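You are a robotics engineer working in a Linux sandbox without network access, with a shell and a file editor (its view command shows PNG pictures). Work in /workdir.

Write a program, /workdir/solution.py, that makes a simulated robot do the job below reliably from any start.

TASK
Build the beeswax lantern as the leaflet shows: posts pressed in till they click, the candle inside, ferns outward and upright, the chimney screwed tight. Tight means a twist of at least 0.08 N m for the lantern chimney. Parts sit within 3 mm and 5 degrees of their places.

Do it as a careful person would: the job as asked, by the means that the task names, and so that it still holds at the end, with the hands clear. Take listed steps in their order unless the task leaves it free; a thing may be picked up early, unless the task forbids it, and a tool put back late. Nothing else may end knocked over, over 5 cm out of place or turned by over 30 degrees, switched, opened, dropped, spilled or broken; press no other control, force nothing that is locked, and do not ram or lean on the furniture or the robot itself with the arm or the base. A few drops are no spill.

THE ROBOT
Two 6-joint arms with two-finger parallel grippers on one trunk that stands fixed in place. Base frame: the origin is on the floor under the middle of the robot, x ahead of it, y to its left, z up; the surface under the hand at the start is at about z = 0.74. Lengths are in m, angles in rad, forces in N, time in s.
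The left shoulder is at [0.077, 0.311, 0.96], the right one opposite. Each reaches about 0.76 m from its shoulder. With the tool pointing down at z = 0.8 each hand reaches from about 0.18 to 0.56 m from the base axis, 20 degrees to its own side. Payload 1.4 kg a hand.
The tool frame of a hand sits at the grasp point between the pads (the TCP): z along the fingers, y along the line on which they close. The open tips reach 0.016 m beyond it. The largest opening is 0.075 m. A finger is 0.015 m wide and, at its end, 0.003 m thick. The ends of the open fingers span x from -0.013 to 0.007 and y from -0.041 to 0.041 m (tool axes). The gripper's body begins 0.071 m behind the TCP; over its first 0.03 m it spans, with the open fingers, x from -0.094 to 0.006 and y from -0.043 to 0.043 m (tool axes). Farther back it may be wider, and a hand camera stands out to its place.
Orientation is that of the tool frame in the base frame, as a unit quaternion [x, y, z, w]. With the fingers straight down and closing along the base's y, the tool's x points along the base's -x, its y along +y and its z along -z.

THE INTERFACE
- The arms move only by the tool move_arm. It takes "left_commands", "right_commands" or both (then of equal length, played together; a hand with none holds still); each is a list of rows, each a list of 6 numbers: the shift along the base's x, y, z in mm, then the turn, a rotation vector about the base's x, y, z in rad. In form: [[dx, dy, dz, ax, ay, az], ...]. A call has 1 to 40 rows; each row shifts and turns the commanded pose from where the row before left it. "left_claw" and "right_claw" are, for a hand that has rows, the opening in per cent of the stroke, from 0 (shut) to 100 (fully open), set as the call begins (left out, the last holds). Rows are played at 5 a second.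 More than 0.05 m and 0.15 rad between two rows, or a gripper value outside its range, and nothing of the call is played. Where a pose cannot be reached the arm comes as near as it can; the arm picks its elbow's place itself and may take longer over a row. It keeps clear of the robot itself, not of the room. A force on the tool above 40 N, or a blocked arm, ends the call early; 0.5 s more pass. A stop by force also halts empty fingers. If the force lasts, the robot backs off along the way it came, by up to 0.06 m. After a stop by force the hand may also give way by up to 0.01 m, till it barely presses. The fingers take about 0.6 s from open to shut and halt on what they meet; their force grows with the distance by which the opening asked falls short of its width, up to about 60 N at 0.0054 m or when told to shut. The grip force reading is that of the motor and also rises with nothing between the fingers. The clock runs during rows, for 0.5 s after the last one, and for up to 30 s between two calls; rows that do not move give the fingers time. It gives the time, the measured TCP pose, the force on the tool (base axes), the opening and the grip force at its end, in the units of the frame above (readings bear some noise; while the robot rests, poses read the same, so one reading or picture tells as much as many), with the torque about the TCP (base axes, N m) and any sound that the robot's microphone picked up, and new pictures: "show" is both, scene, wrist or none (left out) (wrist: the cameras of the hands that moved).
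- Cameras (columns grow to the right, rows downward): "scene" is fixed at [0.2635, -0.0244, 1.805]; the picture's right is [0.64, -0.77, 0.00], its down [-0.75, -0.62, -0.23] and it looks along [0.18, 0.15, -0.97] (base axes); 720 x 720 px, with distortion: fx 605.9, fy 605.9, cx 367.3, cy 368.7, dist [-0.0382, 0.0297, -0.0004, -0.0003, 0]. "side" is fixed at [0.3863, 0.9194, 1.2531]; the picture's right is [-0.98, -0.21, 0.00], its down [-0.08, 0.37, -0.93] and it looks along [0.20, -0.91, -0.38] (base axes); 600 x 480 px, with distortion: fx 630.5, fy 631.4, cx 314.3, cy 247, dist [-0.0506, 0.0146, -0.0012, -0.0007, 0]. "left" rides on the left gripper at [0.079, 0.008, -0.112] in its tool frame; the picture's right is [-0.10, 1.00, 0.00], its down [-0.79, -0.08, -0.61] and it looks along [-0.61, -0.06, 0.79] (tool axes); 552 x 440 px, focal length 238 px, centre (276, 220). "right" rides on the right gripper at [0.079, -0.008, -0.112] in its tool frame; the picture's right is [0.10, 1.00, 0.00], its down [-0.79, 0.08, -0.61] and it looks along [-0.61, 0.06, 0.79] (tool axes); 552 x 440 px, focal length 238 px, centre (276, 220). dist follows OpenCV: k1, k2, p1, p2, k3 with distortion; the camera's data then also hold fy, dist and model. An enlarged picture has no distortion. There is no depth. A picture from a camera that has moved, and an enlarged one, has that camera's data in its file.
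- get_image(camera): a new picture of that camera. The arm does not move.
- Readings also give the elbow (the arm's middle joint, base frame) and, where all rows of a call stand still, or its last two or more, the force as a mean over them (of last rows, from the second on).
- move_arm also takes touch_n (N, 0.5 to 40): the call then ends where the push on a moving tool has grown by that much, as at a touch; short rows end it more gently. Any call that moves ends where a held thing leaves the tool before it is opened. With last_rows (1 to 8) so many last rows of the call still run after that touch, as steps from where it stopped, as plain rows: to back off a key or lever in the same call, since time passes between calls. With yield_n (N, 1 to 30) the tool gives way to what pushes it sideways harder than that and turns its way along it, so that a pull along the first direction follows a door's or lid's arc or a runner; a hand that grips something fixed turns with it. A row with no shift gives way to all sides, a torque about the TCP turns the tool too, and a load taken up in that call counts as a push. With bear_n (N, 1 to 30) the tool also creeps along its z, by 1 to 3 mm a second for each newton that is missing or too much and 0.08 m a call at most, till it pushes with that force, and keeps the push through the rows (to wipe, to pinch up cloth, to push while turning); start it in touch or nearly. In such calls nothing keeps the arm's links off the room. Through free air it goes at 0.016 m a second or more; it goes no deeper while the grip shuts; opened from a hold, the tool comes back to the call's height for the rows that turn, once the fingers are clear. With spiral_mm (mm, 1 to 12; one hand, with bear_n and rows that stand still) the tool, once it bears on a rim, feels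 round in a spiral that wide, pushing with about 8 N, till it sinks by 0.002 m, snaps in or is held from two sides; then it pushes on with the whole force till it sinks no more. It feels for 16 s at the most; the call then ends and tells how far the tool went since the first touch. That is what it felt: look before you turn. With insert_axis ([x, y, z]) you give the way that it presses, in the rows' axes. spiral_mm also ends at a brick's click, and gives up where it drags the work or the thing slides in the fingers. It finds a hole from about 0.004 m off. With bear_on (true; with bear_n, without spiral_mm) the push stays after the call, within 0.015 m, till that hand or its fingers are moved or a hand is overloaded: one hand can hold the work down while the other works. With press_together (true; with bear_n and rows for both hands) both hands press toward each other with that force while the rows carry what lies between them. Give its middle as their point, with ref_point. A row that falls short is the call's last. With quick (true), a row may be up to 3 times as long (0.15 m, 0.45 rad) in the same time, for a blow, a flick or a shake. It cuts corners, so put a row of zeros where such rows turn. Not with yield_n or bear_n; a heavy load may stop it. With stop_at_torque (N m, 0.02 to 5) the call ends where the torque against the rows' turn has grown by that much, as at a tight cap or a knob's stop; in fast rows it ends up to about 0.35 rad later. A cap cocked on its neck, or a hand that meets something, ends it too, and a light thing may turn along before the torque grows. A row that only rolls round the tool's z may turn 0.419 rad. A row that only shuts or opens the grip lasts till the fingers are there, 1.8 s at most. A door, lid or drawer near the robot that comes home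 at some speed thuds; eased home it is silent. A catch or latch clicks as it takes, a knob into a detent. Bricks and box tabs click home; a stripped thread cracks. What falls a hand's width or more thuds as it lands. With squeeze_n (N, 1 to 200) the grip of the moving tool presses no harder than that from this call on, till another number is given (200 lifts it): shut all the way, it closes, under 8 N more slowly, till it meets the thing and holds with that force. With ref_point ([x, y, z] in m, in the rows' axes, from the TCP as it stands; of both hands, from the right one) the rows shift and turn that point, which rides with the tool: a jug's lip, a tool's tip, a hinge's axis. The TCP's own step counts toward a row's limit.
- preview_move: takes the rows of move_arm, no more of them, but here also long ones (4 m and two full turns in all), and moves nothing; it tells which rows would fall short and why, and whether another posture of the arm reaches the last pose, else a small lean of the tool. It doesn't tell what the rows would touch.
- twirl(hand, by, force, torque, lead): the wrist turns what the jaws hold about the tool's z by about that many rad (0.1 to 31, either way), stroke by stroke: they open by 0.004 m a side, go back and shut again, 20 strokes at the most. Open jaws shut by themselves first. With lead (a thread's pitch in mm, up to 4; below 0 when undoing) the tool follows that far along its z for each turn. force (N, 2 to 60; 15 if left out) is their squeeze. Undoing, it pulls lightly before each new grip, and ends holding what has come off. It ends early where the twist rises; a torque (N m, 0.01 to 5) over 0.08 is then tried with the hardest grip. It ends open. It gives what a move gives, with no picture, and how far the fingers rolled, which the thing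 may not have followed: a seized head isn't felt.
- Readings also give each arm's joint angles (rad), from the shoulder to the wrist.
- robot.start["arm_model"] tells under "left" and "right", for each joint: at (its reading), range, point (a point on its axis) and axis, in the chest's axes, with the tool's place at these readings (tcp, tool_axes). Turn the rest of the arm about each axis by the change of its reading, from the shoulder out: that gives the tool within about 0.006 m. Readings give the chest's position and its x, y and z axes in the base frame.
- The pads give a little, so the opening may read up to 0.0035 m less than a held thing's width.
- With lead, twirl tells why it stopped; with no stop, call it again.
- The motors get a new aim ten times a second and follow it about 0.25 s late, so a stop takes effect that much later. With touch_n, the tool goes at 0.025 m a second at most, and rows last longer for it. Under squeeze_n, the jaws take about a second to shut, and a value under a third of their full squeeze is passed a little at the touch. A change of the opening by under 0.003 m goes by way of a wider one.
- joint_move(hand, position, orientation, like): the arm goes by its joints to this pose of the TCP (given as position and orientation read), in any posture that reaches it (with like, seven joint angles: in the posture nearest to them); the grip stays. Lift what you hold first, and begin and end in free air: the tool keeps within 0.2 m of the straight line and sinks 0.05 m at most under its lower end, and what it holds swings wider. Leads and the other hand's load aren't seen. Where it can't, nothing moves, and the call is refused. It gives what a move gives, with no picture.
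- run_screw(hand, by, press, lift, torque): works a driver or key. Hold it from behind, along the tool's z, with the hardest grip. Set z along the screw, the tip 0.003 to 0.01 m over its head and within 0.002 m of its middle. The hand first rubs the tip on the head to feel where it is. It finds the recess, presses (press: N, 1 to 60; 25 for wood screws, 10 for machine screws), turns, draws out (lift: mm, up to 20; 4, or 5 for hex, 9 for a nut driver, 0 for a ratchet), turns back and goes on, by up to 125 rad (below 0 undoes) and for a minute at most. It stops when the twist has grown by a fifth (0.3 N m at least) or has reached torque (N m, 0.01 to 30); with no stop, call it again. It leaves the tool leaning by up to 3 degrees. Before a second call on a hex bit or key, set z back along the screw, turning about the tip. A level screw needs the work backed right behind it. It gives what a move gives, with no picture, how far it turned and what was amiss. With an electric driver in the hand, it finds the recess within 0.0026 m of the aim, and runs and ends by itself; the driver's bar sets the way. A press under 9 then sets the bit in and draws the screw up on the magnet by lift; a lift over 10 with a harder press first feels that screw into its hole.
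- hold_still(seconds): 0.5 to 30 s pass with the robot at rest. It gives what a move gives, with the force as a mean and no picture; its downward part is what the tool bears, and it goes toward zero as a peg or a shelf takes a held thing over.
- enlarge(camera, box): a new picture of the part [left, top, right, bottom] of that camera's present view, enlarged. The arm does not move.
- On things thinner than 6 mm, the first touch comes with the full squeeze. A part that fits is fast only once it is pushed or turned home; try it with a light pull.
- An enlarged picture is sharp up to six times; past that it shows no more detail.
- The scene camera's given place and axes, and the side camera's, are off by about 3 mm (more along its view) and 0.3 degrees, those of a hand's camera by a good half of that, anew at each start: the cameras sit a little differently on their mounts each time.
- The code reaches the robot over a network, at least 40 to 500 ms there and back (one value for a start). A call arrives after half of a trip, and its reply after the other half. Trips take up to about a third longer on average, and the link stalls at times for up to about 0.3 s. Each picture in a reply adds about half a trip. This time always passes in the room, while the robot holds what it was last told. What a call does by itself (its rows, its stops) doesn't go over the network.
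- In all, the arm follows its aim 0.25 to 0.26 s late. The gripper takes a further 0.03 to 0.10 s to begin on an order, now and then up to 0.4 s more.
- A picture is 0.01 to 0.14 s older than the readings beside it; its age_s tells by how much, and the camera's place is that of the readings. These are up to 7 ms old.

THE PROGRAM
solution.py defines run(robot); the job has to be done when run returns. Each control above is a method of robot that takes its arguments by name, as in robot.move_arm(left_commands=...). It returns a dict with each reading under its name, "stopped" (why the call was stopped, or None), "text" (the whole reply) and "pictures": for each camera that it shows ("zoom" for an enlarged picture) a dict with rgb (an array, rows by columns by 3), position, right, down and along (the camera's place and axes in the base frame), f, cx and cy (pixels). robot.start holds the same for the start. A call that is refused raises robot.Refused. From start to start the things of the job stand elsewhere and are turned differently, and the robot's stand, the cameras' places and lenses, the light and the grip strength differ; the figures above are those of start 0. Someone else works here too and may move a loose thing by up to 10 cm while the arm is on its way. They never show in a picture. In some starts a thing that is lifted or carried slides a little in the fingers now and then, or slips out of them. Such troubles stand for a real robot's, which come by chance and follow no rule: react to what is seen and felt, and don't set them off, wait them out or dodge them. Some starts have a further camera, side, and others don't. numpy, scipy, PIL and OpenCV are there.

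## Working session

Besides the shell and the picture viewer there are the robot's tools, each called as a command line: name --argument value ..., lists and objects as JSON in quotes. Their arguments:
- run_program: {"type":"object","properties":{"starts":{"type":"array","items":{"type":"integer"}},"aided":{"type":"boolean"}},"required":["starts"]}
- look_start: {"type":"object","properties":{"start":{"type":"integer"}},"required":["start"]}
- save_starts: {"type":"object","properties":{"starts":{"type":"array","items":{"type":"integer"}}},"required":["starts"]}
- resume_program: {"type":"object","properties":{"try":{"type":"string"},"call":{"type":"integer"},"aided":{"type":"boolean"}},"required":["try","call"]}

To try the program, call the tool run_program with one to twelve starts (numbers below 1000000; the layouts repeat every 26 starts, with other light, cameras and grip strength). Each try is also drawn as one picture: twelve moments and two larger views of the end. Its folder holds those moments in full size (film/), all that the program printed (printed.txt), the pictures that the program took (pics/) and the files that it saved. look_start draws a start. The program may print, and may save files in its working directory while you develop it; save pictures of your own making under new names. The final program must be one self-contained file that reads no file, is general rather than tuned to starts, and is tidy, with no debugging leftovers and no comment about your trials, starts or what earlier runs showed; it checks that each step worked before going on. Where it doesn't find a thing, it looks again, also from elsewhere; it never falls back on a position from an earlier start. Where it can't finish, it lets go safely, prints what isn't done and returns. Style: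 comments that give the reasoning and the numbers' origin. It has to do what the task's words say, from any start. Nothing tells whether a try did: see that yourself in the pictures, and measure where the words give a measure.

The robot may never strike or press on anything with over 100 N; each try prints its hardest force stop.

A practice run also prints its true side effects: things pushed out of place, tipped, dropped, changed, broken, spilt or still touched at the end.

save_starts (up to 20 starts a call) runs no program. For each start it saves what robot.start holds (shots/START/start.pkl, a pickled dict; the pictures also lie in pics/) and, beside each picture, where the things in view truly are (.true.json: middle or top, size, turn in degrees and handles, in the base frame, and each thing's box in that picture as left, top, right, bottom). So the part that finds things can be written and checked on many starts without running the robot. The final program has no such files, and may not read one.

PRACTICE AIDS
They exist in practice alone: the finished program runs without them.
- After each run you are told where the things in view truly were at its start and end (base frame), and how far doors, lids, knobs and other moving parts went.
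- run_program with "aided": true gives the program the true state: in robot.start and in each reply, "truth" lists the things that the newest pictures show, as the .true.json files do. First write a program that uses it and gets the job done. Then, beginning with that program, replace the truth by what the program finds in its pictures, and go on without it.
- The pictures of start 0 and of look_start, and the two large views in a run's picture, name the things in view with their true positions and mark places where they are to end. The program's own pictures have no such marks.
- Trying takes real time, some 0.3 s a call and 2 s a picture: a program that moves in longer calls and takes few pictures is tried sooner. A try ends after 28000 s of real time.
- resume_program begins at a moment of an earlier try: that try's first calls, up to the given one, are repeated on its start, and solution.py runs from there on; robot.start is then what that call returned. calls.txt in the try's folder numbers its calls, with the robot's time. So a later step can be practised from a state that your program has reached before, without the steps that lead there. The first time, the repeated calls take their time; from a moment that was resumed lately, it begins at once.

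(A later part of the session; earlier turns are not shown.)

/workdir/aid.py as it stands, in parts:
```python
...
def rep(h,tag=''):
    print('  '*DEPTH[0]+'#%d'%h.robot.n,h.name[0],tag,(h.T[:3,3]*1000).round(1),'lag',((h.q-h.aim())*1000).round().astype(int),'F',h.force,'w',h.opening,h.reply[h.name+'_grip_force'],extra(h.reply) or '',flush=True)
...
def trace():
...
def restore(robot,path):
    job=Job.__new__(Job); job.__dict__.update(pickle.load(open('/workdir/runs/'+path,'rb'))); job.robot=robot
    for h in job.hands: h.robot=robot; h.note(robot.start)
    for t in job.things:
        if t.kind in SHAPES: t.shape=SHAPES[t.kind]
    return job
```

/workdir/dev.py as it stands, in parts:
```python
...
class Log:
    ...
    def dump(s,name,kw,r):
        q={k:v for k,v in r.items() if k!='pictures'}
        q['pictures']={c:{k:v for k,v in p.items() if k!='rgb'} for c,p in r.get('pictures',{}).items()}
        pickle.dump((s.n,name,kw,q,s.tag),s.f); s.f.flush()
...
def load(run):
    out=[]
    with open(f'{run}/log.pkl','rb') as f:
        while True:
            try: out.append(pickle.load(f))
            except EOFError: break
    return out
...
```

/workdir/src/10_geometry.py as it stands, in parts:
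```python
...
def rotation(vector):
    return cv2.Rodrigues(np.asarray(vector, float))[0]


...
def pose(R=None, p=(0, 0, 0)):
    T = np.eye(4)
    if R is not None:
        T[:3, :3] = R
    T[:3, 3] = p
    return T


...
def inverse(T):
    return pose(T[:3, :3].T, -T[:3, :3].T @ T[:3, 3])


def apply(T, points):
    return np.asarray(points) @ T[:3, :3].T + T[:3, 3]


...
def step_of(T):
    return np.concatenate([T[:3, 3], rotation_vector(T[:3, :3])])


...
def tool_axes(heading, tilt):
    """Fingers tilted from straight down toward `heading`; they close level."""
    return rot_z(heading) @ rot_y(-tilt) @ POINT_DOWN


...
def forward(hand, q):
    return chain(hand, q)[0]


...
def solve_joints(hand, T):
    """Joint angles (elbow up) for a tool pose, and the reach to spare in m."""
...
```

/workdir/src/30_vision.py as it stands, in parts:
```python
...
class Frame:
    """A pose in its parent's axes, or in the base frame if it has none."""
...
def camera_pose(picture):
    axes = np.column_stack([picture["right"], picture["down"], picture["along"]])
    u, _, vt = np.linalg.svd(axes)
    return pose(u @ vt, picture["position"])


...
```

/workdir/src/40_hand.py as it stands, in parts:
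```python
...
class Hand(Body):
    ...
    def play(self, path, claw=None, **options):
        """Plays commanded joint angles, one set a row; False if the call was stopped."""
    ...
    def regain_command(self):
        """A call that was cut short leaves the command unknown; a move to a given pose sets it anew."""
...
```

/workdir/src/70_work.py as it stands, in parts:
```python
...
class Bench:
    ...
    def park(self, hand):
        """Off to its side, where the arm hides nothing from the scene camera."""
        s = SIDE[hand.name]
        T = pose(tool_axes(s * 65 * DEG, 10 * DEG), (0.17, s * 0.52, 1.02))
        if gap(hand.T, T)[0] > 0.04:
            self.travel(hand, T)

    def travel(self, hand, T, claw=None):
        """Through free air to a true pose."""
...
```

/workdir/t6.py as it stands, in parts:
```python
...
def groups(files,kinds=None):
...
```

```bash
cd /workdir && cat jl.py; cat > t9.py <<'EOF'
from aid import *
L=load('runs/015_start7')
job=pickle.load(open('runs/014_start7/state_candle.pkl','rb')); C=job['hands'][1].command.copy()
rows=[]; q=np.delete(L[0][3]['right_joint angles'],2)
for n,name,kw,r,tag in L[1:]:
    if name=='move_arm' and 'right_commands' in kw:
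        a0=solve_joints('right',C)[0]
        for s in kw['right_commands']:
            C=pose(rotation(s[3:])@C[:3,:3],C[:3,3]+np.array(s[:3])/1000)
        a1=solve_joints('right',C)[0]; q1=np.delete(r['right_joint angles'],2)
        rows.append((n,len(kw['right_commands']),a0,a1,q,q1)); q=q1
pickle.dump(rows,open('v/rows15.pkl','wb'))
f=lambda v:' '.join('%4d'%round(x*1000) for x in v)
for n,k,a0,a1,q0,q1 in rows:
    if 13<=n<=40 or 176<=n<=200: print(n,k,'lead0',f(a0-q0),'| new lead',f(a1-q0),'| moved',f(q1-q0),'| lead after',f(a1-q1))
EOF
python t9.py
```

```text
from lib import *
def joints_log(run,hand):
    L=load(run); r=L[0][3]
    def rd(r):
        T=forward(hand,np.array(r[hand+'_joint angles'])[[0,1,3,4,5,6]]); return pose(T[:3,:3],r[hand+'_position'])
    C=rd(r); out=[]
    for n,name,kw,r,tag in L[1:]:
        if name=='move_arm' and hand+'_commands' in kw:
            for row in kw[hand+'_commands']:
                C=pose(rotation(row[3:])@C[:3,:3],C[:3,3]+np.array(row[:3])/1000)
            if r['stopped']: C=rd(r)
            out.append((len(kw[hand+'_commands']),solve_joints(hand,C)[0],np.array(r[hand+'_joint angles'])[[0,1,3,4,5,6]],solve_joints(hand,rd(r))[0],r))
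    return out
13 4 lead0   -2  -18   15   -6    3   -1 | new lead  -31  -15   58  -52  -32  -31 | moved  -25    0   40  -40  -25  -21 | lead after   -6  -15   18  -12   -7  -10
14 2 lead0   -6  -15   18  -12   -7  -10 | new lead   -3   22    9   -6   -4  -14 | moved    0   16    9   -3   -1   -7 | lead after   -3    6    0   -3   -3   -7
15 2 lead0   -3    6    0   -3   -3   -7 | new lead   -4  -16  -11   -2   -1   -3 | moved    0   -2  -13    7    1    0 | lead after   -4  -14    2   -9   -2   -3
16 2 lead0   -4  -14    2   -9   -2   -3 | new lead   -2   -7    1   -4    6   11 | moved   -2    0   -1    2    0    2 | lead after    0   -7    2   -6    6    9
17 2 lead0    0   -7    2   -6    6    9 | new lead    8   -3    1   -3   13   19 | moved    6    0    1    0    6   10 | lead after    2   -3    0   -3    7    9
18 2 lead0    2   -3    0   -3    7    9 | new lead    6   -2    0   -2    3   11 | moved    5    0   -1    3    0    7 | lead after    1   -2    1   -5    3    4
19 2 lead0    1   -2    1   -5    3    4 | new lead   -5   15  -11   -2    2  -15 | moved   -4   14  -16    4    0   -8 | lead after   -1    1    5   -6    2   -7
20 2 lead0   -1    1    5   -6    2   -7 | new lead  -10    1    2   -3  -11  -18 | moved   -5    0    0    0   -6  -13 | lead after   -5    1    2   -3   -5   -5
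21 2 lead0   -5    1    2   -3   -5   -5 | new lead   -2    0    1   -2   -3    6 | moved    0    0   -2    3    0    9 | lead after   -2    0    3   -5   -3   -3
22 2 lead0   -2    0    3   -5   -3   -3 | new lead   -1    0    2   -2   -1   -6 | moved    0    0   -5    4    0   -2 | lead after   -1    0    7   -6   -1   -4
23 2 lead0   -1    0    7   -6   -1   -4 | new lead   -1    0    3   -3   -1   -6 | moved    0    0    0    0    0    0 | lead after   -1    0    3   -3   -1   -6
26 2 lead0   -1    0    3   -3   -1   -6 | new lead    8    5    8    2   16   -2 | moved    5    0    0    0   11   -1 | lead after    3    5    8    2    5   -1
27 2 lead0    3    5    8    2    5   -1 | new lead    6    2    4    1    3   -1 | moved    2    5   -7   12    0    0 | lead after    4   -3   11  -11    3   -1
28 2 lead0    4   -3   11  -11    3   -1 | new lead    2   -1    5  -18    1    0 | moved    0    0    0   -9    0    0 | lead after    2   -1    5   -9    1    0
29 2 lead0    2   -1    5   -9    1    0 | new lead    1   -1    3   -4    1   -9 | moved   -2    0    0    0    0   -7 | lead after    3   -1    3   -4    1   -2
30 2 lead0    3   -1    3   -4    1   -2 | new lead    2    0    1   -2    0    5 | moved    0    0    0    2    0    1 | lead after    2    0    1   -4    0    4
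31 2 lead0    2    0    1   -4    0    4 | new lead    1    0    1   -2    0   11 | moved   -1    2   -3    3    0    4 | lead after    2   -2    4   -5    0    7
32 2 lead0    2   -2    4   -5    0    7 | new lead    4   -1    2   -3    0   12 | moved    3    2   -6    5    0    7 | lead after    1   -3    8   -8    0    5
33 2 lead0    1   -3    8   -8    0    5 | new lead    4   -2    4   -4    0    3 | moved    2    0    0    2    0    3 | lead after    2   -2    4   -6    0    0
34 2 lead0    2   -2    4   -6    0    0 | new lead    8   -1    2   -3   13    7 | moved    5   -2    0    0    2    2 | lead after    3    1    2   -3   11    5
35 2 lead0    3    1    2   -3   11    5 | new lead    1   13    1   -1   17    8 | moved    0   16  -14    7    8    5 | lead after    1   -3   15   -8    9    3
38 2 lead0    1   -3   15   -8    9    3 | new lead  -11    3    1    0  -20  -20 | moved   -5    2   -1    4  -12  -10 | lead after   -6    1    2   -4   -8  -10
39 2 lead0   -6    1    2   -4   -8  -10 | new lead   -9  -14    1   -2   -4    8 | moved   -5    0    0    0   -3    5 | lead after   -4  -14    1   -2   -1    3
40 2 lead0   -4  -14    1   -2   -1    3 | new lead   -2  -19    0   -1   -1    1 | moved    0   -2  -11    3    0    0 | lead after   -2  -17   11   -4   -1    1
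178 5 lead0    0   -4   12  -16   -5   -3 | new lead  -17   29   57  -65  -14  -15 | moved   -7   16   47  -52   -4   -2 | lead after  -10   13   10  -13  -10  -13
179 2 lead0  -10   13   10  -13  -10  -13 | new lead  -11   28    5  -20   -5  -16 | moved   -6   14    1  -11    0   -7 | lead after   -5   14    4   -9   -5   -9
180 2 lead0   -5   14    4   -9   -5   -9 | new lead  -10   19    2   -5  -16  -19 | moved   -1    4   -3    4   -3   -7 | lead after   -9   15    5   -9  -13  -12
181 2 lead0   -9   15    5   -9  -13  -12 | new lead    6    7    2   -4   -6    8 | moved    5    0   -2    1    0    3 | lead after    1    7    4   -5   -6    5
182 2 lead0    1    7    4   -5   -6    5 | new lead    0   13    2   -3   -9    2 | moved    0    0    0    0    0    0 | lead after    0   13    2   -3   -9    2
183 2 lead0    0   13    2   -3   -9    2 | new lead    0   16    1   -1  -12    1 | moved    0    5   -5    4    0   -1 | lead after    0   11    6   -5  -12    2
184 2 lead0    0   11    6   -5  -12    2 | new lead    5    6    3   -3   -6    1 | moved    2    0    0    0    0    1 | lead after    3    6    3   -3   -6    0
185 2 lead0    3    6    3   -3   -6    0 | new lead    2   12    2   -1   -3    0 | moved    1    2   -2    2    3    0 | lead after    1   10    4   -3   -6    0
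186 2 lead0    1   10    4   -3   -6    0 | new lead    0    5    2   -2   -3    6 | moved    0   -2   -2    5    0    2 | lead after    0    7    4   -7   -3    4
187 2 lead0    0    7    4   -7   -3    4 | new lead    4    3    2   -3   -2   12 | moved    2    0    0    7    0    9 | lead after    2    3    2  -10   -2    3
188 2 lead0    2    3    2  -10   -2    3 | new lead   -4    2    1  -18   -1   -8 | moved   -2    0   -5    0    0   -2 | lead after   -2    2    6  -18   -1   -6
191 2 lead0   -2    2    6  -18   -1   -6 | new lead    7    4    0   -7    0   -2 | moved    6    2   -2    3    0    0 | lead after    1    2    2  -10    0   -2
192 2 lead0    1    2    2  -10    0   -2 | new lead   -5    1    1  -14    0   -1 | moved   -4    0    0   -3    0    0 | lead after   -1    1    1  -11    0   -1
193 2 lead0   -1    1    1  -11    0   -1 | new lead   -5    0    0   -6    0   -1 | moved   -2   -2   -1    3    0    4 | lead after   -3    2    1   -9    0   -5
194 2 lead0   -3    2    1   -9    0   -5 | new lead   -2    1    1   -4    0    6 | moved    4    0    0    0    0    1 | lead after   -6    1    1   -4    0    5
195 2 lead0   -6    1    1   -4    0    5 | new lead   -3    1    0   -2    0    6 | moved   -2    2   -2   13    0    4 | lead after   -1   -1    2  -15    0    2
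196 2 lead0   -1   -1    2  -15    0    2 | new lead    0   14    1  -30    0  -13 | moved    2    5   -2  -14    0   -5 | lead after   -2    9    3  -16    0   -8
197 2 lead0   -2    9    3  -16    0   -8 | new lead   -4    5    2   -8    0  -16 | moved   -2    0    0    1    0   -6 | lead after   -2    5    2   -9    0  -10
198 2 lead0   -2    5    2   -9    0  -10 | new lead   -4    2    1   -4    0   -5 | moved   -2    0    0    2    0    0 | lead after   -2    2    1   -6    0   -5
199 2 lead0   -2    2    1   -6    0   -5 | new lead   -1    1    0   -3    0   10 | moved    2    0    0    5    0    6 | lead after   -3    1    0   -8    0    4
200 2 lead0   -3    1    0   -8    0    4 | new lead   -1    1    0  -15    0   -8 | moved    2    0   -2    0    0    0 | lead after   -3    1    2  -15    0   -8
```

```bash
cd /workdir && cat > t10.py <<'EOF'
from aid import *
def rows_of(run,hand,C=None):
    L=load(run); q=np.delete(L[0][3][hand+'_joint angles'],2); rows=[]
    if C is None: C=forward(hand,q)
    for n,name,kw,r,tag in L[1:]:
        if name=='joint_move' and kw['hand']==hand:
            C=pose(Rotation.from_quat(kw['orientation']).as_matrix(),kw['position']); q=np.delete(r[hand+'_joint angles'],2)
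        if name=='move_arm' and hand+'_commands' in kw:
            a0=solve_joints(hand,C)[0]
            for s in kw[hand+'_commands']: C=pose(rotation(s[3:])@C[:3,:3],C[:3,3]+np.array(s[:3])/1000)
            a1=solve_joints(hand,C)[0]; q1=np.delete(r[hand+'_joint angles'],2)
            rows.append((n,len(kw[hand+'_commands']),a0,a1,q,q1,r)); q=q1
    return rows
if __name__=='__main__':
    C=pickle.load(open('runs/014_start7/state_candle.pkl','rb'))['hands'][1].command.copy()
    for name,rows in (('013 left',rows_of('runs/013_start7','left')),('013 right',rows_of('runs/013_start7','right')),('015',rows_of('runs/015_start7','right',C))):
        print(name); groups=[];
        for r in rows:
            if not groups or abs(r[5]-groups[-1][-1][5]).max()>0.25: groups.append([])
            groups[-1].append(r)
        for g in groups:
            if len(g)<5: continue
            lead=np.array([r[3]-r[5] for r in g])*1000; mv=np.array([r[5]-r[4] for r in g])*1000
            s=''
            for j in range(6):
                p=lead[mv[:,j]>3,j]; m=lead[mv[:,j]<-3,j]
                s+=' %4s/%4s'%('%.0f'%np.median(m) if len(m) else '.','%.0f'%np.median(p) if len(p) else '.')
            print('%3d %3d'%(g[0][0],len(g)),s,' q',np.round(g[-1][5],2),(forward(name[4:] or 'right',g[-1][5])[:3,3]*1000).round())
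EOF
python t10.py
```

```text
013 left
 22   7     1/   3   -8/  12  -14/   1   -4/   5    ./   3    3/   3  q [0.5  0.23 1.95 0.75 1.64 0.23] [346. 146. 882.]
 33  13    -4/   2   -7/  26  -26/  -8    5/   4   -3/   3   -6/   3  q [1.   0.86 0.86 1.2  1.68 0.42] [ 322. -108.  914.]
 52   7    -5/   2   -3/  12  -19/  -2   -4/  12   -3/   3   -6/   3  q [0.35 0.19 2.   0.72 1.6  0.08] [358. 191. 883.]
 63  42    -3/   1  -12/  19  -14/  -8    3/   7   -4/   4   -3/   3  q [0.79 0.66 1.22 1.03 1.64 0.23] [376. -18. 909.]
115   9    -1/   4  -10/   8  -14/   1    1/   8   -5/   1    0/   6  q [ 0.2   0.2   2.    0.72  1.58 -0.06] [371. 239. 881.]
128  22    -2/   1  -17/   6   -8/   3    4/   9   -3/   4   -7/   5  q [1.12 0.42 1.57 0.92 1.71 0.55] [233. -54. 912.]
158   9    -3/   2  -11/   9  -21/  -6    6/  11   -6/   4   -2/   6  q [ 0.07  0.22  1.98  0.71  1.55 -0.21] [384. 284. 879.]
171  28    -4/   1  -14/  11  -16/  -4    5/  13   -3/   8   -5/   2  q [0.86 0.26 1.82 0.82 1.65 0.3 ] [287.  36. 906.]
013 right
  2   8    -2/   1    ./  10   -6/  12  -11/ -37    2/   2    ./   3  q [0.62 0.78 1.55 0.62 1.56 0.04] [405. -50. 778.]
 14   5     ./  24   18/   .   -3/  43  137/   2  -94/   .   -0/   .  q [ 0.82  0.41  1.95  0.56  1.54 -0.1 ] [299. -42. 827.]
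015
  1   5    -1/   4  -16/   7    4/   5   -3/  -3   -6/   .   -3/   5  q [-0.23  0.44  1.69  1.09  1.23 -1.75] [ 415. -367.  873.]
 10  61    -4/   1  -20/   1    8/  13  -13/  -8   -6/   5   -8/   2  q [0.86 0.54 1.42 1.14 1.89 1.41] [334.   2. 902.]
 84   9    -3/  -1  -11/  13   -4/   1   -2/  -6   -7/   5   -6/  -2  q [-0.2   0.56  1.51  1.06  1.75  1.43] [ 455. -365.  875.]
 97  52    -4/  -0   -9/  13   -1/   2   -4/  -3   -1/   3   -5/   1  q [ 0.68  0.4   1.64  0.93  1.5  -0.32] [346. -70. 900.]
162   9    -3/   4  -12/  21    2/   9  -10/  -7    ./   4   -3/   1  q [-0.18  0.7   1.27  1.15  1.76  1.44] [ 493. -367.  875.]
175 183    -5/   0  -11/   9    5/  16  -14/ -10   -7/   4   -6/   1  q [0.74 0.18 1.9  1.02 1.73 1.3 ] [276. -81. 906.]
401  10    -1/   1  -13/  22   -3/   1   -8/   1   -6/   .   -5/   2  q [-0.14  0.91  0.91  1.34  1.39 -1.65] [ 532. -378.  873.]
415 169    -1/   3  -10/  10    5/  14  -13/  -9   -1/   5   -4/   1  q [ 0.95  0.3   1.47  1.2   1.54 -0.05] [260. -14. 979.]
```

```bash
cd /workdir && cat > solution.py <<'EOF'
import sys; sys.path.insert(0,'/workdir')
from aid import *
trace()
def run(robot):
    r=Log(robot); j=restore(r,'014_start7/state_candle.pkl'); L,R=j.hands
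    chance=np.random.default_rng(1)
    for h,poses in ((R,[(0.27,-0.08,0.99,120,10),(0.33,0.0,0.99,-30,10),(0.49,-0.367,0.9,90,10),(0.3,-0.3,0.82,0,20),(0.6,-0.3,0.82,0,45)]),(L,[(0.27,0.02,0.95,-50,13),(0.35,0.35,0.92,0,13)])):
        h.regain_command(); rep(h,'regained')
        for x,y,z,hd,tl in poses:
            T=pose(tool_axes(hd*DEG,tl*DEG),(x,y,z))
            j.travel(h,T); q0=h.q.copy()
            for k in range(30):
                use=chance.random(6)<0.45; way=np.where(chance.random(6)<0.35,1,-1)*np.where(h.q>q0,1,-1)
                turn=use*way*chance.uniform(0.001,0.009,6)
                lead=np.where(use,way*h.LAG*0.9,(h.aim()-h.q)*0.5)
                h.play([h.q+turn+lead]*2)
        j.park(h)
EOF
```

```text
(no output)
```

resume_program --try "014_start7" --call 240

```text
start 7: the program ran to its end; ended at 638 s after 221 calls; force stops 0; side effects: none; picture: runs/016_start7/film.png
truly, at the start (base frame, m): lantern base middle [0.407, -0.05, 0.753], turned -140.0 degrees; votive candle middle [0.489, -0.485, 0.765], turned 82.0 degrees; beeswax pane middle [0.415, -0.369, 0.8], turned -92.0 degrees; beeswax pane middle [0.455, -0.37, 0.8], turned -92.0 degrees; beeswax pane middle [0.495, -0.372, 0.8], turned -92.0 degrees; beeswax pane middle [0.535, -0.374, 0.8], turned -92.0 degrees; lantern roof middle [0.585, 0.275, 0.755], turned -83.0 degrees; lantern post middle [0.386, 0.283, 0.814], turned -105.0 degrees; lantern post middle [0.374, 0.237, 0.814], turned -105.0 degrees; lantern post middle [0.361, 0.19, 0.814], turned -105.0 degrees; lantern post middle [0.349, 0.144, 0.814], turned -105.0 degrees; lantern chimney middle [0.394, -0.198, 0.762], turned 166.0 degrees; post holder middle [0.367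, 0.213, 0.75], turned -105.0 degrees; pane holder middle [0.475, -0.371, 0.753], turned -92.0 degrees; roof rest middle [0.515, 0.231, 0.746], turned -58.0 degrees; leaflet middle [0.686, -0.08, 0.873], turned -99.0 degrees
truly, at the end (base frame, m): lantern base middle [0.305, -0.038, 0.753], turned -121.0 degrees; votive candle middle [0.304, -0.038, 0.785], turned 148.0 degrees; beeswax pane middle [0.415, -0.369, 0.8], turned -92.0 degrees; beeswax pane middle [0.455, -0.37, 0.8], turned -92.0 degrees; beeswax pane middle [0.495, -0.372, 0.8], turned -92.0 degrees; beeswax pane middle [0.535, -0.374, 0.8], turned -92.0 degrees; lantern roof middle [0.585, 0.275, 0.755], turned -83.0 degrees; lantern post middle [0.288, 0.034, 0.82], turned -122.0 degrees; lantern post middle [0.234, -0.055, 0.82], turned -122.0 degrees; lantern post middle [0.377, -0.021, 0.82], turned -122.0 degrees; lantern post middle [0.322, -0.109, 0.82], turned -123.0 degrees; lantern chimney middle [0.394, -0.198, 0.762], turned 166.0 degrees; pane holder middle [0.475, -0.371, 0.753], turned -92.0 degrees
```

```bash
cd /workdir && grep regained runs/016_start7/out.txt; cat > t11.py <<'EOF'
from t10 import *
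for hand in('right','left'):
    rows=rows_of('runs/016_start7',hand); groups=[]
    for r in rows:
        if r[1]!=2: groups.append([])
        elif groups: groups[-1].append(r)
    for g in groups:
        if len(g)<5: continue
        lead=np.array([r[3]-r[5] for r in g])*1000; mv=np.array([r[5]-r[4] for r in g])*1000
        s=''
        for j in range(6):
            p=lead[mv[:,j]>2,j]; m=lead[mv[:,j]<-2,j]
            s+=' %4s/%4s'%('%.0f'%np.median(m) if len(m) else '.','%.0f'%np.median(p) if len(p) else '.')
        print('%3d %3d'%(g[0][0],len(g)),s,' q',np.round(g[-1][5],2))
f=lambda v:' '.join('%4d'%round(x*1000) for x in v)
for n,k,a0,a1,q0,q1,r in rows_of('runs/016_start7','right')[:32]:
    print(n,k,'| new lead',f(a1-q0),'| moved',f(q1-q0),'| lead after',f(a1-q1))
print([ (e[1],e[3]['text'][-200:]) for e in load('runs/016_start7') if e[1]=='joint_move'])
EOF
python t11.py
```

```text
#1 r regained [296.7 -44.3 880.8] lag [ 2  2  0 -2  0  0] F [0.4 0.2 0. ] w 0.0526 0.1 
#158 l regained [ 167.7  517.3 1020.4] lag [ 0 -5  4 -1  0 -1] F [-0.6  0.3 -0.7] w 0.0321 0.0 
  3  30    -2/  -1   -9/   7   -5/   1   -3/   2   -4/   4   -5/   2  q [ 0.85  0.15  1.62  1.35  1.39 -1.21]
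 34  30    -2/   1  -12/   6   -0/  -2   -1/  -2   -4/   6   -4/   0  q [0.81 0.57 1.03 1.5  1.72 1.34]
 65  30    -5/  -0   -2/   7   -1/   0    3/  -4   -6/   4   -5/  -2  q [-0.08  0.7   1.21  1.29  1.42 -1.66]
 96  30    -1/   1   -7/   5   -5/   7   -4/  -2   -2/   4   -4/   4  q [ 0.02 -0.01  2.52  0.35  1.56  0.02]
128  29    -5/   1  -10/   8   -2/   5    3/  -3   -2/  -1   -4/   5  q [-0.    0.69  1.65 -0.01  1.56  0.  ]
160  30    -3/   1   -7/  10   -3/  -1   -1/   2   -5/   0   -4/  -2  q [0.93 0.26 1.64 1.02 1.59 0.06]
191  30     0/   4   -6/   8   -7/   4   -1/   3   -2/   3   -1/   3  q [-0.18  0.08  1.98  0.92  1.56 -0.15]
2 13 | new lead   51 -104 -351  717  -70 -1024 | moved   49  -94 -342  714  -66 -1019 | lead after    2  -10   -9    3   -4   -5
3 2 | new lead    1   -5    8    1    6    8 | moved   -4   -2    2    0    2    4 | lead after    5   -3    6    1    4    4
4 2 | new lead    8   12    3  -11    2    2 | moved    4    2    3   -7    0    1 | lead after    4   10    0   -4    2    1
5 2 | new lead    5    5    0   11    1    0 | moved    3    3    0   12    0    0 | lead after    2    2    0   -1    1    0
6 2 | new lead    6   16    0   -1    1    0 | moved    4    6    0   -3    0    2 | lead after    2   10    0    2    1   -2
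7 2 | new lead    1  -11    0    6    0   -1 | moved    0    0    0    3    0    0 | lead after    1  -11    0    3    0   -1
8 2 | new lead    0  -16  -12   -7   -9   -6 | moved    1   -6   -3   -7   -2   -2 | lead after   -1  -10   -9    0   -7   -4
9 2 | new lead    0   18  -11    8    9   -2 | moved    0   11   -7    6    4    0 | lead after    0    7   -4    2    5   -2
10 2 | new lead  -10  -15    6   -9   -7   -1 | moved   -7   -2    1   -6   -6    0 | lead after   -3  -13    5   -3   -1   -1
11 2 | new lead   -1   -6   -7   -1    0  -12 | moved    0   -2   -1    0    0   -7 | lead after   -1   -4   -6   -1    0   -5
12 2 | new lead   -1   -2   -3    9   13   -3 | moved    2    0    0    7    7    0 | lead after   -3   -2   -3    2    6   -3
13 2 | new lead   -1   17    6    1   -8    8 | moved    0    9    1    2   -3    6 | lead after   -1    8    5   -1   -5    2
14 2 | new lead   -5  -19    2   11   -3    1 | moved   -3   -9    4    5    0    1 | lead after   -2  -10   -2    6   -3    0
15 2 | new lead   -5  -12   -1    3    9    0 | moved    0   -3    0    6    5    0 | lead after   -5   -9   -1   -3    4    0
16 2 | new lead   -2   -5    0   -2    2    5 | moved   -2    2    0    1   -2    4 | lead after    0   -7    0   -3    4    1
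17 2 | new lead  -11   -3    6  -12   11    7 | moved   -9    0    0   -3    4    2 | lead after   -2   -3    6   -9    7    5
18 2 | new lead    9  -16   -6   -5  -11   12 | moved    6   -4   -2   -2   -9    6 | lead after    3  -12   -4   -3   -2    6
19 2 | new lead    2   -6  -10   -9   -8    3 | moved    0    0   -5   -7   -3    0 | lead after    2   -6   -5   -2   -5    3
20 2 | new lead    1   -3   -2   -6   13    1 | moved    1    0    0    0   12    0 | lead after    0   -3   -2   -6    1    1
21 2 | new lead  -10  -12   -1   11    6  -10 | moved   -5   -5    0    2    1   -1 | lead after   -5   -7   -1    9    5   -9
22 2 | new lead   -6   15   -1    5    3   -4 | moved   -5    7    0    5   -1   -2 | lead after   -1    8   -1    0    4   -2
23 2 | new lead    0  -14    0    0    2   -1 | moved    0   -2    0    0    1    0 | lead after    0  -12    0    0    1   -1
24 2 | new lead    0   -6    9    0    0   -1 | moved    0   -2    7    0    0    0 | lead after    0   -4    2    0    0   -1
25 2 | new lead    0   -2   13    6    0    0 | moved    2    0   12    4    2    2 | lead after   -2   -2    1    2   -2   -2
26 2 | new lead    6  -14    1    1   -1   -8 | moved    7   -7    0    1    0   -2 | lead after   -1   -7    1    0   -1   -6
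27 2 | new lead    0   -4    0    0    0    6 | moved    0   -1    0    0   -2    7 | lead after    0   -3    0    0    2   -1
28 2 | new lead    6   -1    8    0  -13  -11 | moved    8    0    2    0   -3   -4 | lead after   -2   -1    6    0  -10   -7
29 2 | new lead   -1   -1    3    5   -5   -3 | moved    0    0    0    0    0    0 | lead after   -1   -1    3    5   -5   -3
30 2 | new lead   10   16   -9    2   -6   -2 | moved   11   10   -4    0    0    0 | lead after   -1    6   -5    2   -6   -2
31 2 | new lead  -11   17   -9    1   -9  -12 | moved   -6   12   -3    0   -2   -1 | lead after   -5    5   -6    1   -7  -11
32 2 | new lead   -7  -18   -3  -13   -3   -5 | moved   -3   -3    0   -7   -3   -2 | lead after   -4  -15   -3   -6    0   -3
33 21 | new lead  -64  419 -588  152  340 2550 | moved  -61  413 -587  154  330 2546 | lead after   -3    6   -1   -2   10    4
[('joint_move', 't angles: [0.796, 0.232, 0.0, 1.96, 0.621, 1.457, -0.208]\nright_elbow: [0.1142, -0.2407, 1.2149]\nchest position: [-0.0001, 0.0001, 0.96]\nchest axes: [[1.0, 0.0, 0.0], [0.0, 1.0, 0.0], [0.0, 0.0, 1.0]]'), ('joint_move', 'angles: [-1.098, -0.079, 0.0, 1.714, 1.323, 1.581, 0.061]\nright_elbow: [0.0618, -0.3016, 1.2231]\nchest position: [-0.0001, 0.0001, 0.96]\nchest axes: [[1.0, 0.0, 0.0], [0.0, 1.0, 0.0], [0.0, 0.0, 1.0]]')]
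```

```bash
cd /workdir && cat > t12.py <<'EOF'
from t10 import *
import matplotlib; matplotlib.use('Agg'); import matplotlib.pyplot as plt
fig,ax=plt.subplots(2,3,figsize=(16,9))
for hand,c in(('right','b'),('left','r')):
    rows=[r for r in rows_of('runs/016_start7',hand) if r[1]==2]
    x=np.array([r[3]-r[4] for r in rows])*1000; y=np.array([r[5]-r[4] for r in rows])*1000; p=np.array([r[2]-r[4] for r in rows])*1000
    for j in range(6):
        a=ax.flat[j]; a.scatter(x[:,j]+np.random.randn(len(x))*.1,y[:,j]+np.random.randn(len(x))*.1,c=p[:,j],cmap='coolwarm',s=14,marker='o' if c=='b' else 'x'); a.grid(True); a.set_title('j%d'%(j+1)); a.plot([-12,12],[-12,12],'k',lw=.5)
plt.tight_layout(); plt.savefig('v/j.png',dpi=80)
EOF
python t12.py
```

```text
Traceback (most recent call last):
  File "/workdir/t12.py", line 2, in <module>
    import matplotlib; matplotlib.use('Agg'); import matplotlib.pyplot as plt
    ^^^^^^^^^^^^^^^^^
ModuleNotFoundError: No module named 'matplotlib'
```

View /workdir/v/j.png

```text
The path /workdir/v/j.png does not exist. Please provide a valid path.
```

```bash
cd /workdir && cat > t12.py <<'EOF'
from t10 import *
rows=[r for h in('right','left') for r in rows_of('runs/016_start7',h) if r[1]==2]
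x=np.array([r[3]-r[4] for r in rows])*1000; y=np.array([r[5]-r[4] for r in rows])*1000; p=np.array([r[2]-r[4] for r in rows])*1000
edges=[0,1,2,3,4.5,6,8,10,12,14,16,20]
for j in range(6):
    s=np.sign(x[:,j]); X=abs(x[:,j]); Y=y[:,j]*s; out='j%d '%(j+1)
    for a,b in zip(edges,edges[1:]):
        m=(X>=a)&(X<b)
        if m.sum()>3: out+=' %.1f:%.1f±%.1f'%(X[m].mean(),Y[m].mean(),Y[m].std())
    print(out)
    # dependence on the earlier lead
    m=X>(12 if j==1 else 6); A=np.c_[np.ones(m.sum()),X[m],(p[:,j]*s)[m]]; c=np.linalg.lstsq(A,Y[m],rcond=None)[0]; print('   fit',c.round(2),'res',(Y[m]-A@c).std().round(2))
# reading noise: joint angles against the camera's pose
L=load('runs/015_start7'); d=[]; last=None
cam=Frame(pose(rotation((-0.5336, -0.4831, 1.4159)), (0.079, -0.0077, -0.1123)))
for n,name,kw,r,tag in L[1:]:
    if name=='move_arm': last=r
    if name=='get_image' and 'right' in r['pictures']:
        q=solve_joints('right',camera_pose(r['pictures']['right'])@inverse(cam.T))[0]; d.append(q-np.delete(last['right_joint angles'],2))
d=np.array(d)*1000; print(d.mean(0),d.std(0)); print(d[5:25].round(1))
EOF
python t12.py
```

```text
j1  0.5:-0.2±1.2 1.4:-0.1±1.5 2.4:-0.0±1.3 5.2:2.6±1.5 6.9:4.8±2.0 9.1:6.0±2.4 10.9:6.9±2.1
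   fit [ 1.46  0.49 -0.38] res 1.93
j2  0.5:0.3±0.7 1.4:-0.3±0.9 2.5:0.0±0.0 3.6:-0.2±1.0 5.3:0.5±1.2 6.9:0.7±1.1 8.3:1.8±2.0 11.5:3.7±2.9 13.0:2.9±2.7 15.2:4.6±3.3 17.7:6.3±4.2
   fit [-6.78  0.74  0.05] res 3.56
j3  0.4:0.2±1.4 1.5:0.7±2.2 2.6:0.7±1.9 3.8:0.5±1.6 5.3:1.3±2.0 7.1:2.5±2.9 9.0:3.3±3.3 10.8:3.5±2.9 12.9:6.4±2.9
   fit [-2.62  0.66 -0.15] res 2.97
j4  0.5:0.4±2.7 1.5:0.8±3.5 2.5:0.6±2.9 3.6:0.7±3.4 5.4:3.2±3.0 7.1:3.1±2.6 8.9:6.1±3.0 10.8:7.4±3.6 12.3:9.0±2.8
   fit [-2.78  0.94 -0.11] res 3.13
j5  0.4:0.3±1.2 1.4:0.0±0.9 2.4:0.0±1.6 3.6:0.6±1.3 5.3:1.3±1.5 6.8:2.6±2.1 8.9:4.0±2.2 10.9:6.1±2.0 12.5:6.3±2.4
   fit [-2.75  0.77 -0.18] res 2.08
j6  0.5:-0.1±1.2 1.4:0.3±1.1 2.5:0.4±1.3 3.7:0.9±1.1 5.4:2.0±2.1 7.1:2.7±1.9 9.1:4.9±2.1 11.2:4.5±2.6 12.3:6.7±2.7
   fit [-1.6   0.65 -0.11] res 2.3
[ 1.7428  4.9506 -7.345   3.5727  1.1903  0.9163] [0.8059 1.9902 2.8455 1.812  0.631  0.8486]
[[  0.8   6.8 -14.2   8.3   1.5   0.2]
 [  1.8   8.9 -15.    7.5   1.2   0.3]
 [  1.1   9.4 -13.3   8.    0.8   0.3]
 [  3.1   2.2  -3.9   3.9   1.3   3.2]
 [  4.   -0.2  -4.    3.    2.3   2.1]
 [  1.8   4.2  -6.8   3.4   1.8   0.4]
 [  2.6   3.8  -6.1   2.2   0.7   1.7]
 [  2.8   5.3  -6.3   2.7   0.4   1.8]
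 [  1.6   3.7  -5.9   2.2   1.3   0.6]
 [  3.3   5.1  -7.7   2.2   1.8   1.5]
 [  2.4   4.   -6.4   3.1   1.8   1.5]
 [  2.8   1.8  -4.6   3.2   2.    2.1]
 [  2.4   1.2  -2.8   3.5   0.7   1.8]
 [  1.5   7.   -8.4   3.1   0.4   0.5]
 [  2.9   5.7  -6.5   2.9   1.8   1.7]
 [  2.    5.3  -6.4   4.1   2.6   1. ]
 [  1.8   5.3  -7.4   3.3   1.7   2. ]
 [  2.2   5.9  -7.7   3.3   1.4   1.4]
 [  0.5   3.9  -7.2   4.9   2.3   0.2]
 [  1.5   5.9  -6.8   4.    1.1   1.3]]
```

```bash
cd /workdir && cat > t13.py <<'EOF'
from t10 import *
for i in (0,1,2,7,11,18,33):
    s=pickle.load(open('shots/%d/start.pkl'%i,'rb'))
    for h in SIDE:
        T=forward(h,np.delete(s[h+'_joint angles'],2)); P=pose(Rotation.from_quat(s[h+'_orientation']).as_matrix(),s[h+'_position'])
        p=s['pictures'][h]
        print(i,h[0],'fk-vs-pose',off(T,P),'mount',(step_of(inverse(P)@camera_pose(p))*1000).round(1),round(p['f'],1),p['cx'],p['cy'],s['chest position'],np.round(s['chest axes'][0],4))
L=load('runs/015_start7'); k=0
for n,name,kw,r,tag in L[1:]:
    if name=='get_image' and 'right' in r['pictures'] and k<6:
        k+=1; T=forward('right',np.delete(r['right_joint angles'],2)) if 'right_joint angles' in r else None
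        print(n,list(r.keys())[:4],None if T is None else (step_of(inverse(T)@camera_pose(r['pictures']['right']))*1000).round(1))
EOF
python t13.py
```

```text
0 l fk-vs-pose [-0.2  0.  -0.1 -0.4 -0.2  1. ] mount [  79.     7.7 -112.3 -495.3 -546.2 1603.1] 238.0 276.0 220.0 [0.0001, -0.0, 0.9598] [ 1.     -0.0004  0.    ]
0 r fk-vs-pose [ 0.1  0.4  0.   2.3  0.3 -2. ] mount [  78.6   -6.2 -112.4 -532.  -483.6 1415.7] 238.0 276.0 220.0 [0.0001, -0.0, 0.9598] [ 1.     -0.0004  0.    ]
1 l fk-vs-pose [-0.2  0.6 -0.  -2.2 -2.   0. ] mount [  79.1    7.5 -111.9 -499.6 -548.2 1601.1] 238.0 276.0 220.0 [-0.0001, -0.0003, 0.96] [ 1.     -0.0004  0.    ]
1 r fk-vs-pose [-0.5  0.2 -0.1  0.1  0.2 -2. ] mount [  78.7   -6.4 -112.6 -534.5 -483.8 1414.1] 238.0 276.0 220.0 [-0.0001, -0.0003, 0.96] [ 1.     -0.0004  0.    ]
2 l fk-vs-pose [ 0.1  0.2  0.3  1.   1.3 -1. ] mount [  79.     7.9 -112.3 -494.6 -550.8 1601.7] 238.0 276.0 220.0 [-0.0, 0.0001, 0.9601] [ 1.     -0.0004  0.    ]
2 r fk-vs-pose [ 0.3 -0.  -0.2  0.3  0.  -0. ] mount [  80.3   -6.9 -112.5 -532.5 -486.9 1415.6] 238.0 276.0 220.0 [-0.0, 0.0001, 0.9601] [ 1.     -0.0004  0.    ]
7 l fk-vs-pose [-0.   0.1  0.3  0.4 -0.1 -1. ] mount [  79.1    7.6 -112.3 -495.4 -548.5 1599.7] 238.0 276.0 220.0 [-0.0001, 0.0001, 0.96] [ 1.     -0.0004  0.    ]
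7 r fk-vs-pose [-0.1  0.4 -0.1 -0.   1.   0. ] mount [  78.6   -6.3 -112.9 -531.3 -484.5 1414.7] 238.0 276.0 220.0 [-0.0001, 0.0001, 0.96] [ 1.     -0.0004  0.    ]
11 l fk-vs-pose [ 0.   0.1 -0.1  0.1 -0.1  0. ] mount [  79.1    7.7 -112.7 -496.3 -547.5 1602.3] 238.0 276.0 220.0 [0.0002, -0.0001, 0.9599] [ 1.     -0.0004  0.    ]
11 r fk-vs-pose [-0.6  0.1 -0.2 -0.4 -2.   0. ] mount [  77.8   -8.9 -112.4 -534.3 -483.9 1415.6] 238.0 276.0 220.0 [0.0002, -0.0001, 0.9599] [ 1.     -0.0004  0.    ]
18 l fk-vs-pose [ 0.1  0.5 -0.  -0.5 -1.5 -0. ] mount [  79.     7.7 -112.2 -496.4 -546.4 1602.7] 238.0 276.0 220.0 [0.0, -0.0003, 0.9599] [ 1.     -0.0004  0.    ]
18 r fk-vs-pose [ 0.1 -0.2  0.1 -0.4  0.6  0. ] mount [  78.3   -7.2 -112.9 -533.  -482.4 1416.2] 238.0 276.0 220.0 [0.0, -0.0003, 0.9599] [ 1.     -0.0004  0.    ]
33 l fk-vs-pose [-0.2 -0.1 -0.1 -2.  -0.5 -2. ] mount [  78.9    7.4 -112.6 -496.8 -546.2 1601.9] 238.0 276.0 220.0 [0.0, -0.0001, 0.96] [ 1.     -0.0004  0.    ]
33 r fk-vs-pose [-0.1  0.1  0.2 -0.1  0.8 -3. ] mount [  78.4   -9.1 -112.5 -534.1 -483.6 1415.3] 238.0 276.0 220.0 [0.0, -0.0001, 0.96] [ 1.     -0.0004  0.    ]
2 ['stopped', 'text', 'taken', 'pictures'] None
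5 ['stopped', 'text', 'taken', 'pictures'] None
11 ['stopped', 'text', 'taken', 'pictures'] None
24 ['stopped', 'text', 'taken', 'pictures'] None
36 ['stopped', 'text', 'taken', 'pictures'] None
48 ['stopped', 'text', 'taken', 'pictures'] None
```

```bash
cd /workdir && cat > t14.py <<'EOF'
from t10 import *
import glob
for run,ks in(('015',(3,13,17,27,31,41,75,85)),('013',range(3,30))):
  for k in ks:
    try: f=pickle.load(open('runs/%s_start7/fit%03d.pkl'%(run,k),'rb'))
    except: continue
    p=f.bodies[0]
    if len(f.bodies)==1 and p.parent is not None and p.parent.kind=='hand':
        z=0.1 if p.kind=='pane' else 0.108
        print(run,k,p.kind,p.parent.name,(apply(p.T,(0,0,z))*1000).round(2),(p.T[1,:3]*1000).round(1))
d={h:[] for h in SIDE}
for run in('013','015'):
  L=load('runs/%s_start7'%run); last=None
  for n,name,kw,r,tag in L[1:]:
    if name=='move_arm': last=r
    if name=='get_image' and kw['camera'] in SIDE:
        h=kw['camera']; T=forward(h,np.delete(last[h+'_joint angles'],2)); d[h].append(step_of(inverse(T)@camera_pose(r['pictures'][h]))*1000)
for h in d: print(h,len(d[h]),np.mean(d[h],0),np.std(d[h],0))
EOF
python t14.py
```

```text
015 3 pane right [ 1.53 -1.16  1.2 ] [    2.3 -1000.      0.2]
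015 13 pane right [ 1.92 -1.06  1.6 ] [    0.2 -1000.      1.3]
015 17 pane right [-5.89 -1.04  1.44] [  -3.5 1000.     1.3]
015 27 pane right [-5.76 -1.04  1.02] [  -3.4 1000.     1.7]
015 31 pane right [-4.6  -1.24  1.91] [  -1.7 1000.     0.6]
015 41 pane right [-4.98 -1.17  3.15] [  -2.8 1000.     0.8]
015 75 pane right [-5.04 -0.99 -0.92] [    2.  -1000.      1.5]
015 85 pane right [-4.44 -0.99 -0.65] [    0.8 -1000.      2. ]
013 6 post left [-1.81  0.21  1.35] [ 22.5 999.7   8.9]
013 8 post left [-2.12  0.15  1.59] [ 23.6 999.7   7.4]
013 10 post left [-2.13  0.1   1.75] [ 23.3 999.7   5.9]
013 14 post left [-1.87 -0.11  1.64] [  5.6 999.9  -8.9]
013 16 post left [-1.52 -0.13  1.05] [  7.9 999.9  -8.2]
013 18 post left [-1.51 -0.08  0.85] [ 10.  999.9  -6.3]
013 20 post left [-1.65 -0.13  1.13] [  7.9 999.9  -6.3]
013 22 post left [-1.65 -0.13  1.17] [   7.9 1000.    -5.6]
013 26 post left [-0.76 -0.    2.81] [ 13.7 999.9  -0.6]
013 28 post left [-1.13 -0.03  3.51] [ 15.1 999.9  -0.7]
left 24 [  79.024     7.6587 -112.3441 -496.3531 -548.0517 1600.3075] [0.2204 0.2189 0.1904 0.7411 0.7511 0.8305]
right 72 [  78.4433   -7.125  -112.4287 -532.754  -483.4306 1414.7251] [0.7623 0.5055 0.3022 1.1288 1.2977 0.8183]
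```

```bash
cd /workdir && cat > t14.py <<'EOF'
from t10 import *
for run in('013','014','015'):
  L=load('runs/%s_start7'%run); last=None; prev=None
  for n,name,kw,r,tag in L[1:]:
    if name=='move_arm': last=r
    if name=='get_image' and kw['camera']=='right':
        h=kw['camera']; q=np.delete(last[h+'_joint angles'],2); T=forward(h,q); C=camera_pose(r['pictures'][h])
        if prev is None or abs(q-prev).max()>0.2:
            P=pose(Rotation.from_quat(last[h+'_orientation']).as_matrix(),last[h+'_position'])
            print(run,n,'tool',(step_of(inverse(T)@C)*1000).round(1),'base',((C[:3,3]-apply(T,(0.079,-0.0077,-0.1123)))*1000).round(1),'fk-pose',off(T,P),q.round(2))
        prev=q
print(r.keys(), [e[3].get('taken') for e in L if e[1]=='get_image'][:2])
EOF
python t14.py
```

```text
013 3 tool [  77.6   -6.7 -112.6 -532.6 -484.6 1415.1] base [0.5 1.5 0.6] fk-pose [ 0.2  0.5  0.2 -0.8  0.1 -2.5] [0.63 0.66 1.57 0.7  1.57 0.01]
013 19 tool [  77.6   -7.4 -112.5 -533.7 -483.7 1416. ] base [0.6 1.2 0.5] fk-pose [0.3 0.1 0.  1.4 1.7 0. ] [ 0.82  0.41  1.95  0.56  1.54 -0.1 ]
014 3 tool [  79.    -6.8 -112.7 -532.9 -485.1 1415.4] base [0.1 0.9 0.4] fk-pose [-0.1  0.6  0.1 -0.6  1.9 -1.5] [-0.42  0.66  1.47  0.71  1.49 -0.25]
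014 14 tool [  77.7   -7.7 -112.  -532.5 -482.1 1414.3] base [0.7 1.1 0.2] fk-pose [ 0.1  0.1 -0.4 -0.6  0.4 -0. ] [ 0.81  0.24  1.84  0.76  1.5  -0.2 ]
014 21 tool [  77.9   -7.2 -112.1 -531.6 -482.  1414.8] base [0.1 1.2 0.2] fk-pose [-0.3 -0.2 -0.2 -1.5 -2.3  0.9] [ 0.8   0.34  2.08  0.37  1.47 -0.22]
014 36 tool [  78.8   -6.3 -112.5 -532.2 -484.2 1415.5] base [0.2 1.3 0.2] fk-pose [-0.   0.   0.2  1.  -0.7 -1.9] [-0.26  0.07  2.26  0.47  1.49 -0.22]
014 39 tool [  79.9   -7.6 -112.7 -533.6 -484.5 1414.1] base [0.2 1.  0.3] fk-pose [ 0.   0.2 -0.  -0.9  0.4  1.7] [-0.2   0.37  1.64  1.1   1.74  1.43]
014 50 tool [  77.7   -7.5 -112.3 -531.5 -483.  1415.2] base [0.5 1.1 0.2] fk-pose [-0.  -0.  -0.3 -0.5  0.2 -0.3] [ 0.69  0.4   1.26  1.32  1.5  -0.32]
015 2 tool [  78.    -8.2 -112.5 -532.  -482.2 1415. ] base [0.6 0.8 0.5] fk-pose [-0.2  0.1  0.1 -0.2 -0.1 -0.8] [-0.27  0.43  1.56  1.24  1.23 -1.79]
015 11 tool [  78.8   -6.4 -112.6 -532.2 -485.2 1414.7] base [0.8 1.1 0.3] fk-pose [ 0.4  0.2 -0.1 -1.1 -0.6 -0.9] [0.88 0.55 1.02 1.51 1.91 1.43]
015 85 tool [  80.1   -7.3 -112.5 -532.8 -485.1 1414.8] base [0.5 1.1 0. ] fk-pose [ 0.2  0.2 -0.5 -2.1 -1.9 -1. ] [-0.19  0.52  1.43  1.18  1.74  1.44]
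015 98 tool [  78.    -7.5 -112.5 -531.9 -482.3 1414.5] base [0.3 0.9 0.4] fk-pose [-0.3  0.   0.1  0.7 -1.9 -0.2] [ 0.69  0.41  1.24  1.34  1.5  -0.32]
015 163 tool [  80.    -7.3 -112.7 -535.  -484.5 1414.8] base [0.5 1.  0.2] fk-pose [ 0.  -0.1  0.2  0.6  1.2 -0. ] [-0.18  0.7   1.14  1.29  1.75  1.45]
015 176 tool [  79.    -6.2 -112.4 -532.6 -483.7 1414.4] base [0.8 1.3 0.1] fk-pose [ 0.  -0.6 -0.   2.1 -0.5  1.7] [0.74 0.13 1.59 1.38 1.73 1.3 ]
015 402 tool [  77.7   -8.  -111.9 -535.  -482.2 1415.3] base [ 0.4  1.4 -0.2] fk-pose [ 0.4 -0.1 -0.2  1.9  1.2 -0.1] [-0.15  0.95  0.68  1.52  1.4  -1.66]
015 405 tool [  78.1   -8.1 -112.8 -531.9 -483.9 1415.2] base [0.4 0.8 0.7] fk-pose [-0.3 -0.   0.5 -1.2 -0.7 -0.8] [-0.13  0.92  0.89  1.35  1.4  -1.64]
015 416 tool [  77.9   -7.1 -112.5 -533.9 -482.1 1415.1] base [0.  1.2 0.4] fk-pose [-0.  -0.7  0.5  2.1  0.9  0.6] [ 0.96  0.31  1.37  1.29  1.55 -0.05]
dict_keys(['stopped', 'text', 't', 'left_position', 'left_orientation', 'left_wrist_force', 'left_torque', 'left_gripper_width', 'left_grip_force', 'left_joint angles', 'left_elbow', 'right_position', 'right_orientation', 'right_wrist_force', 'right_torque', 'right_gripper_width', 'right_grip_force', 'right_joint angles', 'right_elbow', "right joints allow a turn about the tool's z of", 'chest position', 'chest axes', 'pictures']) ['', '']
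```

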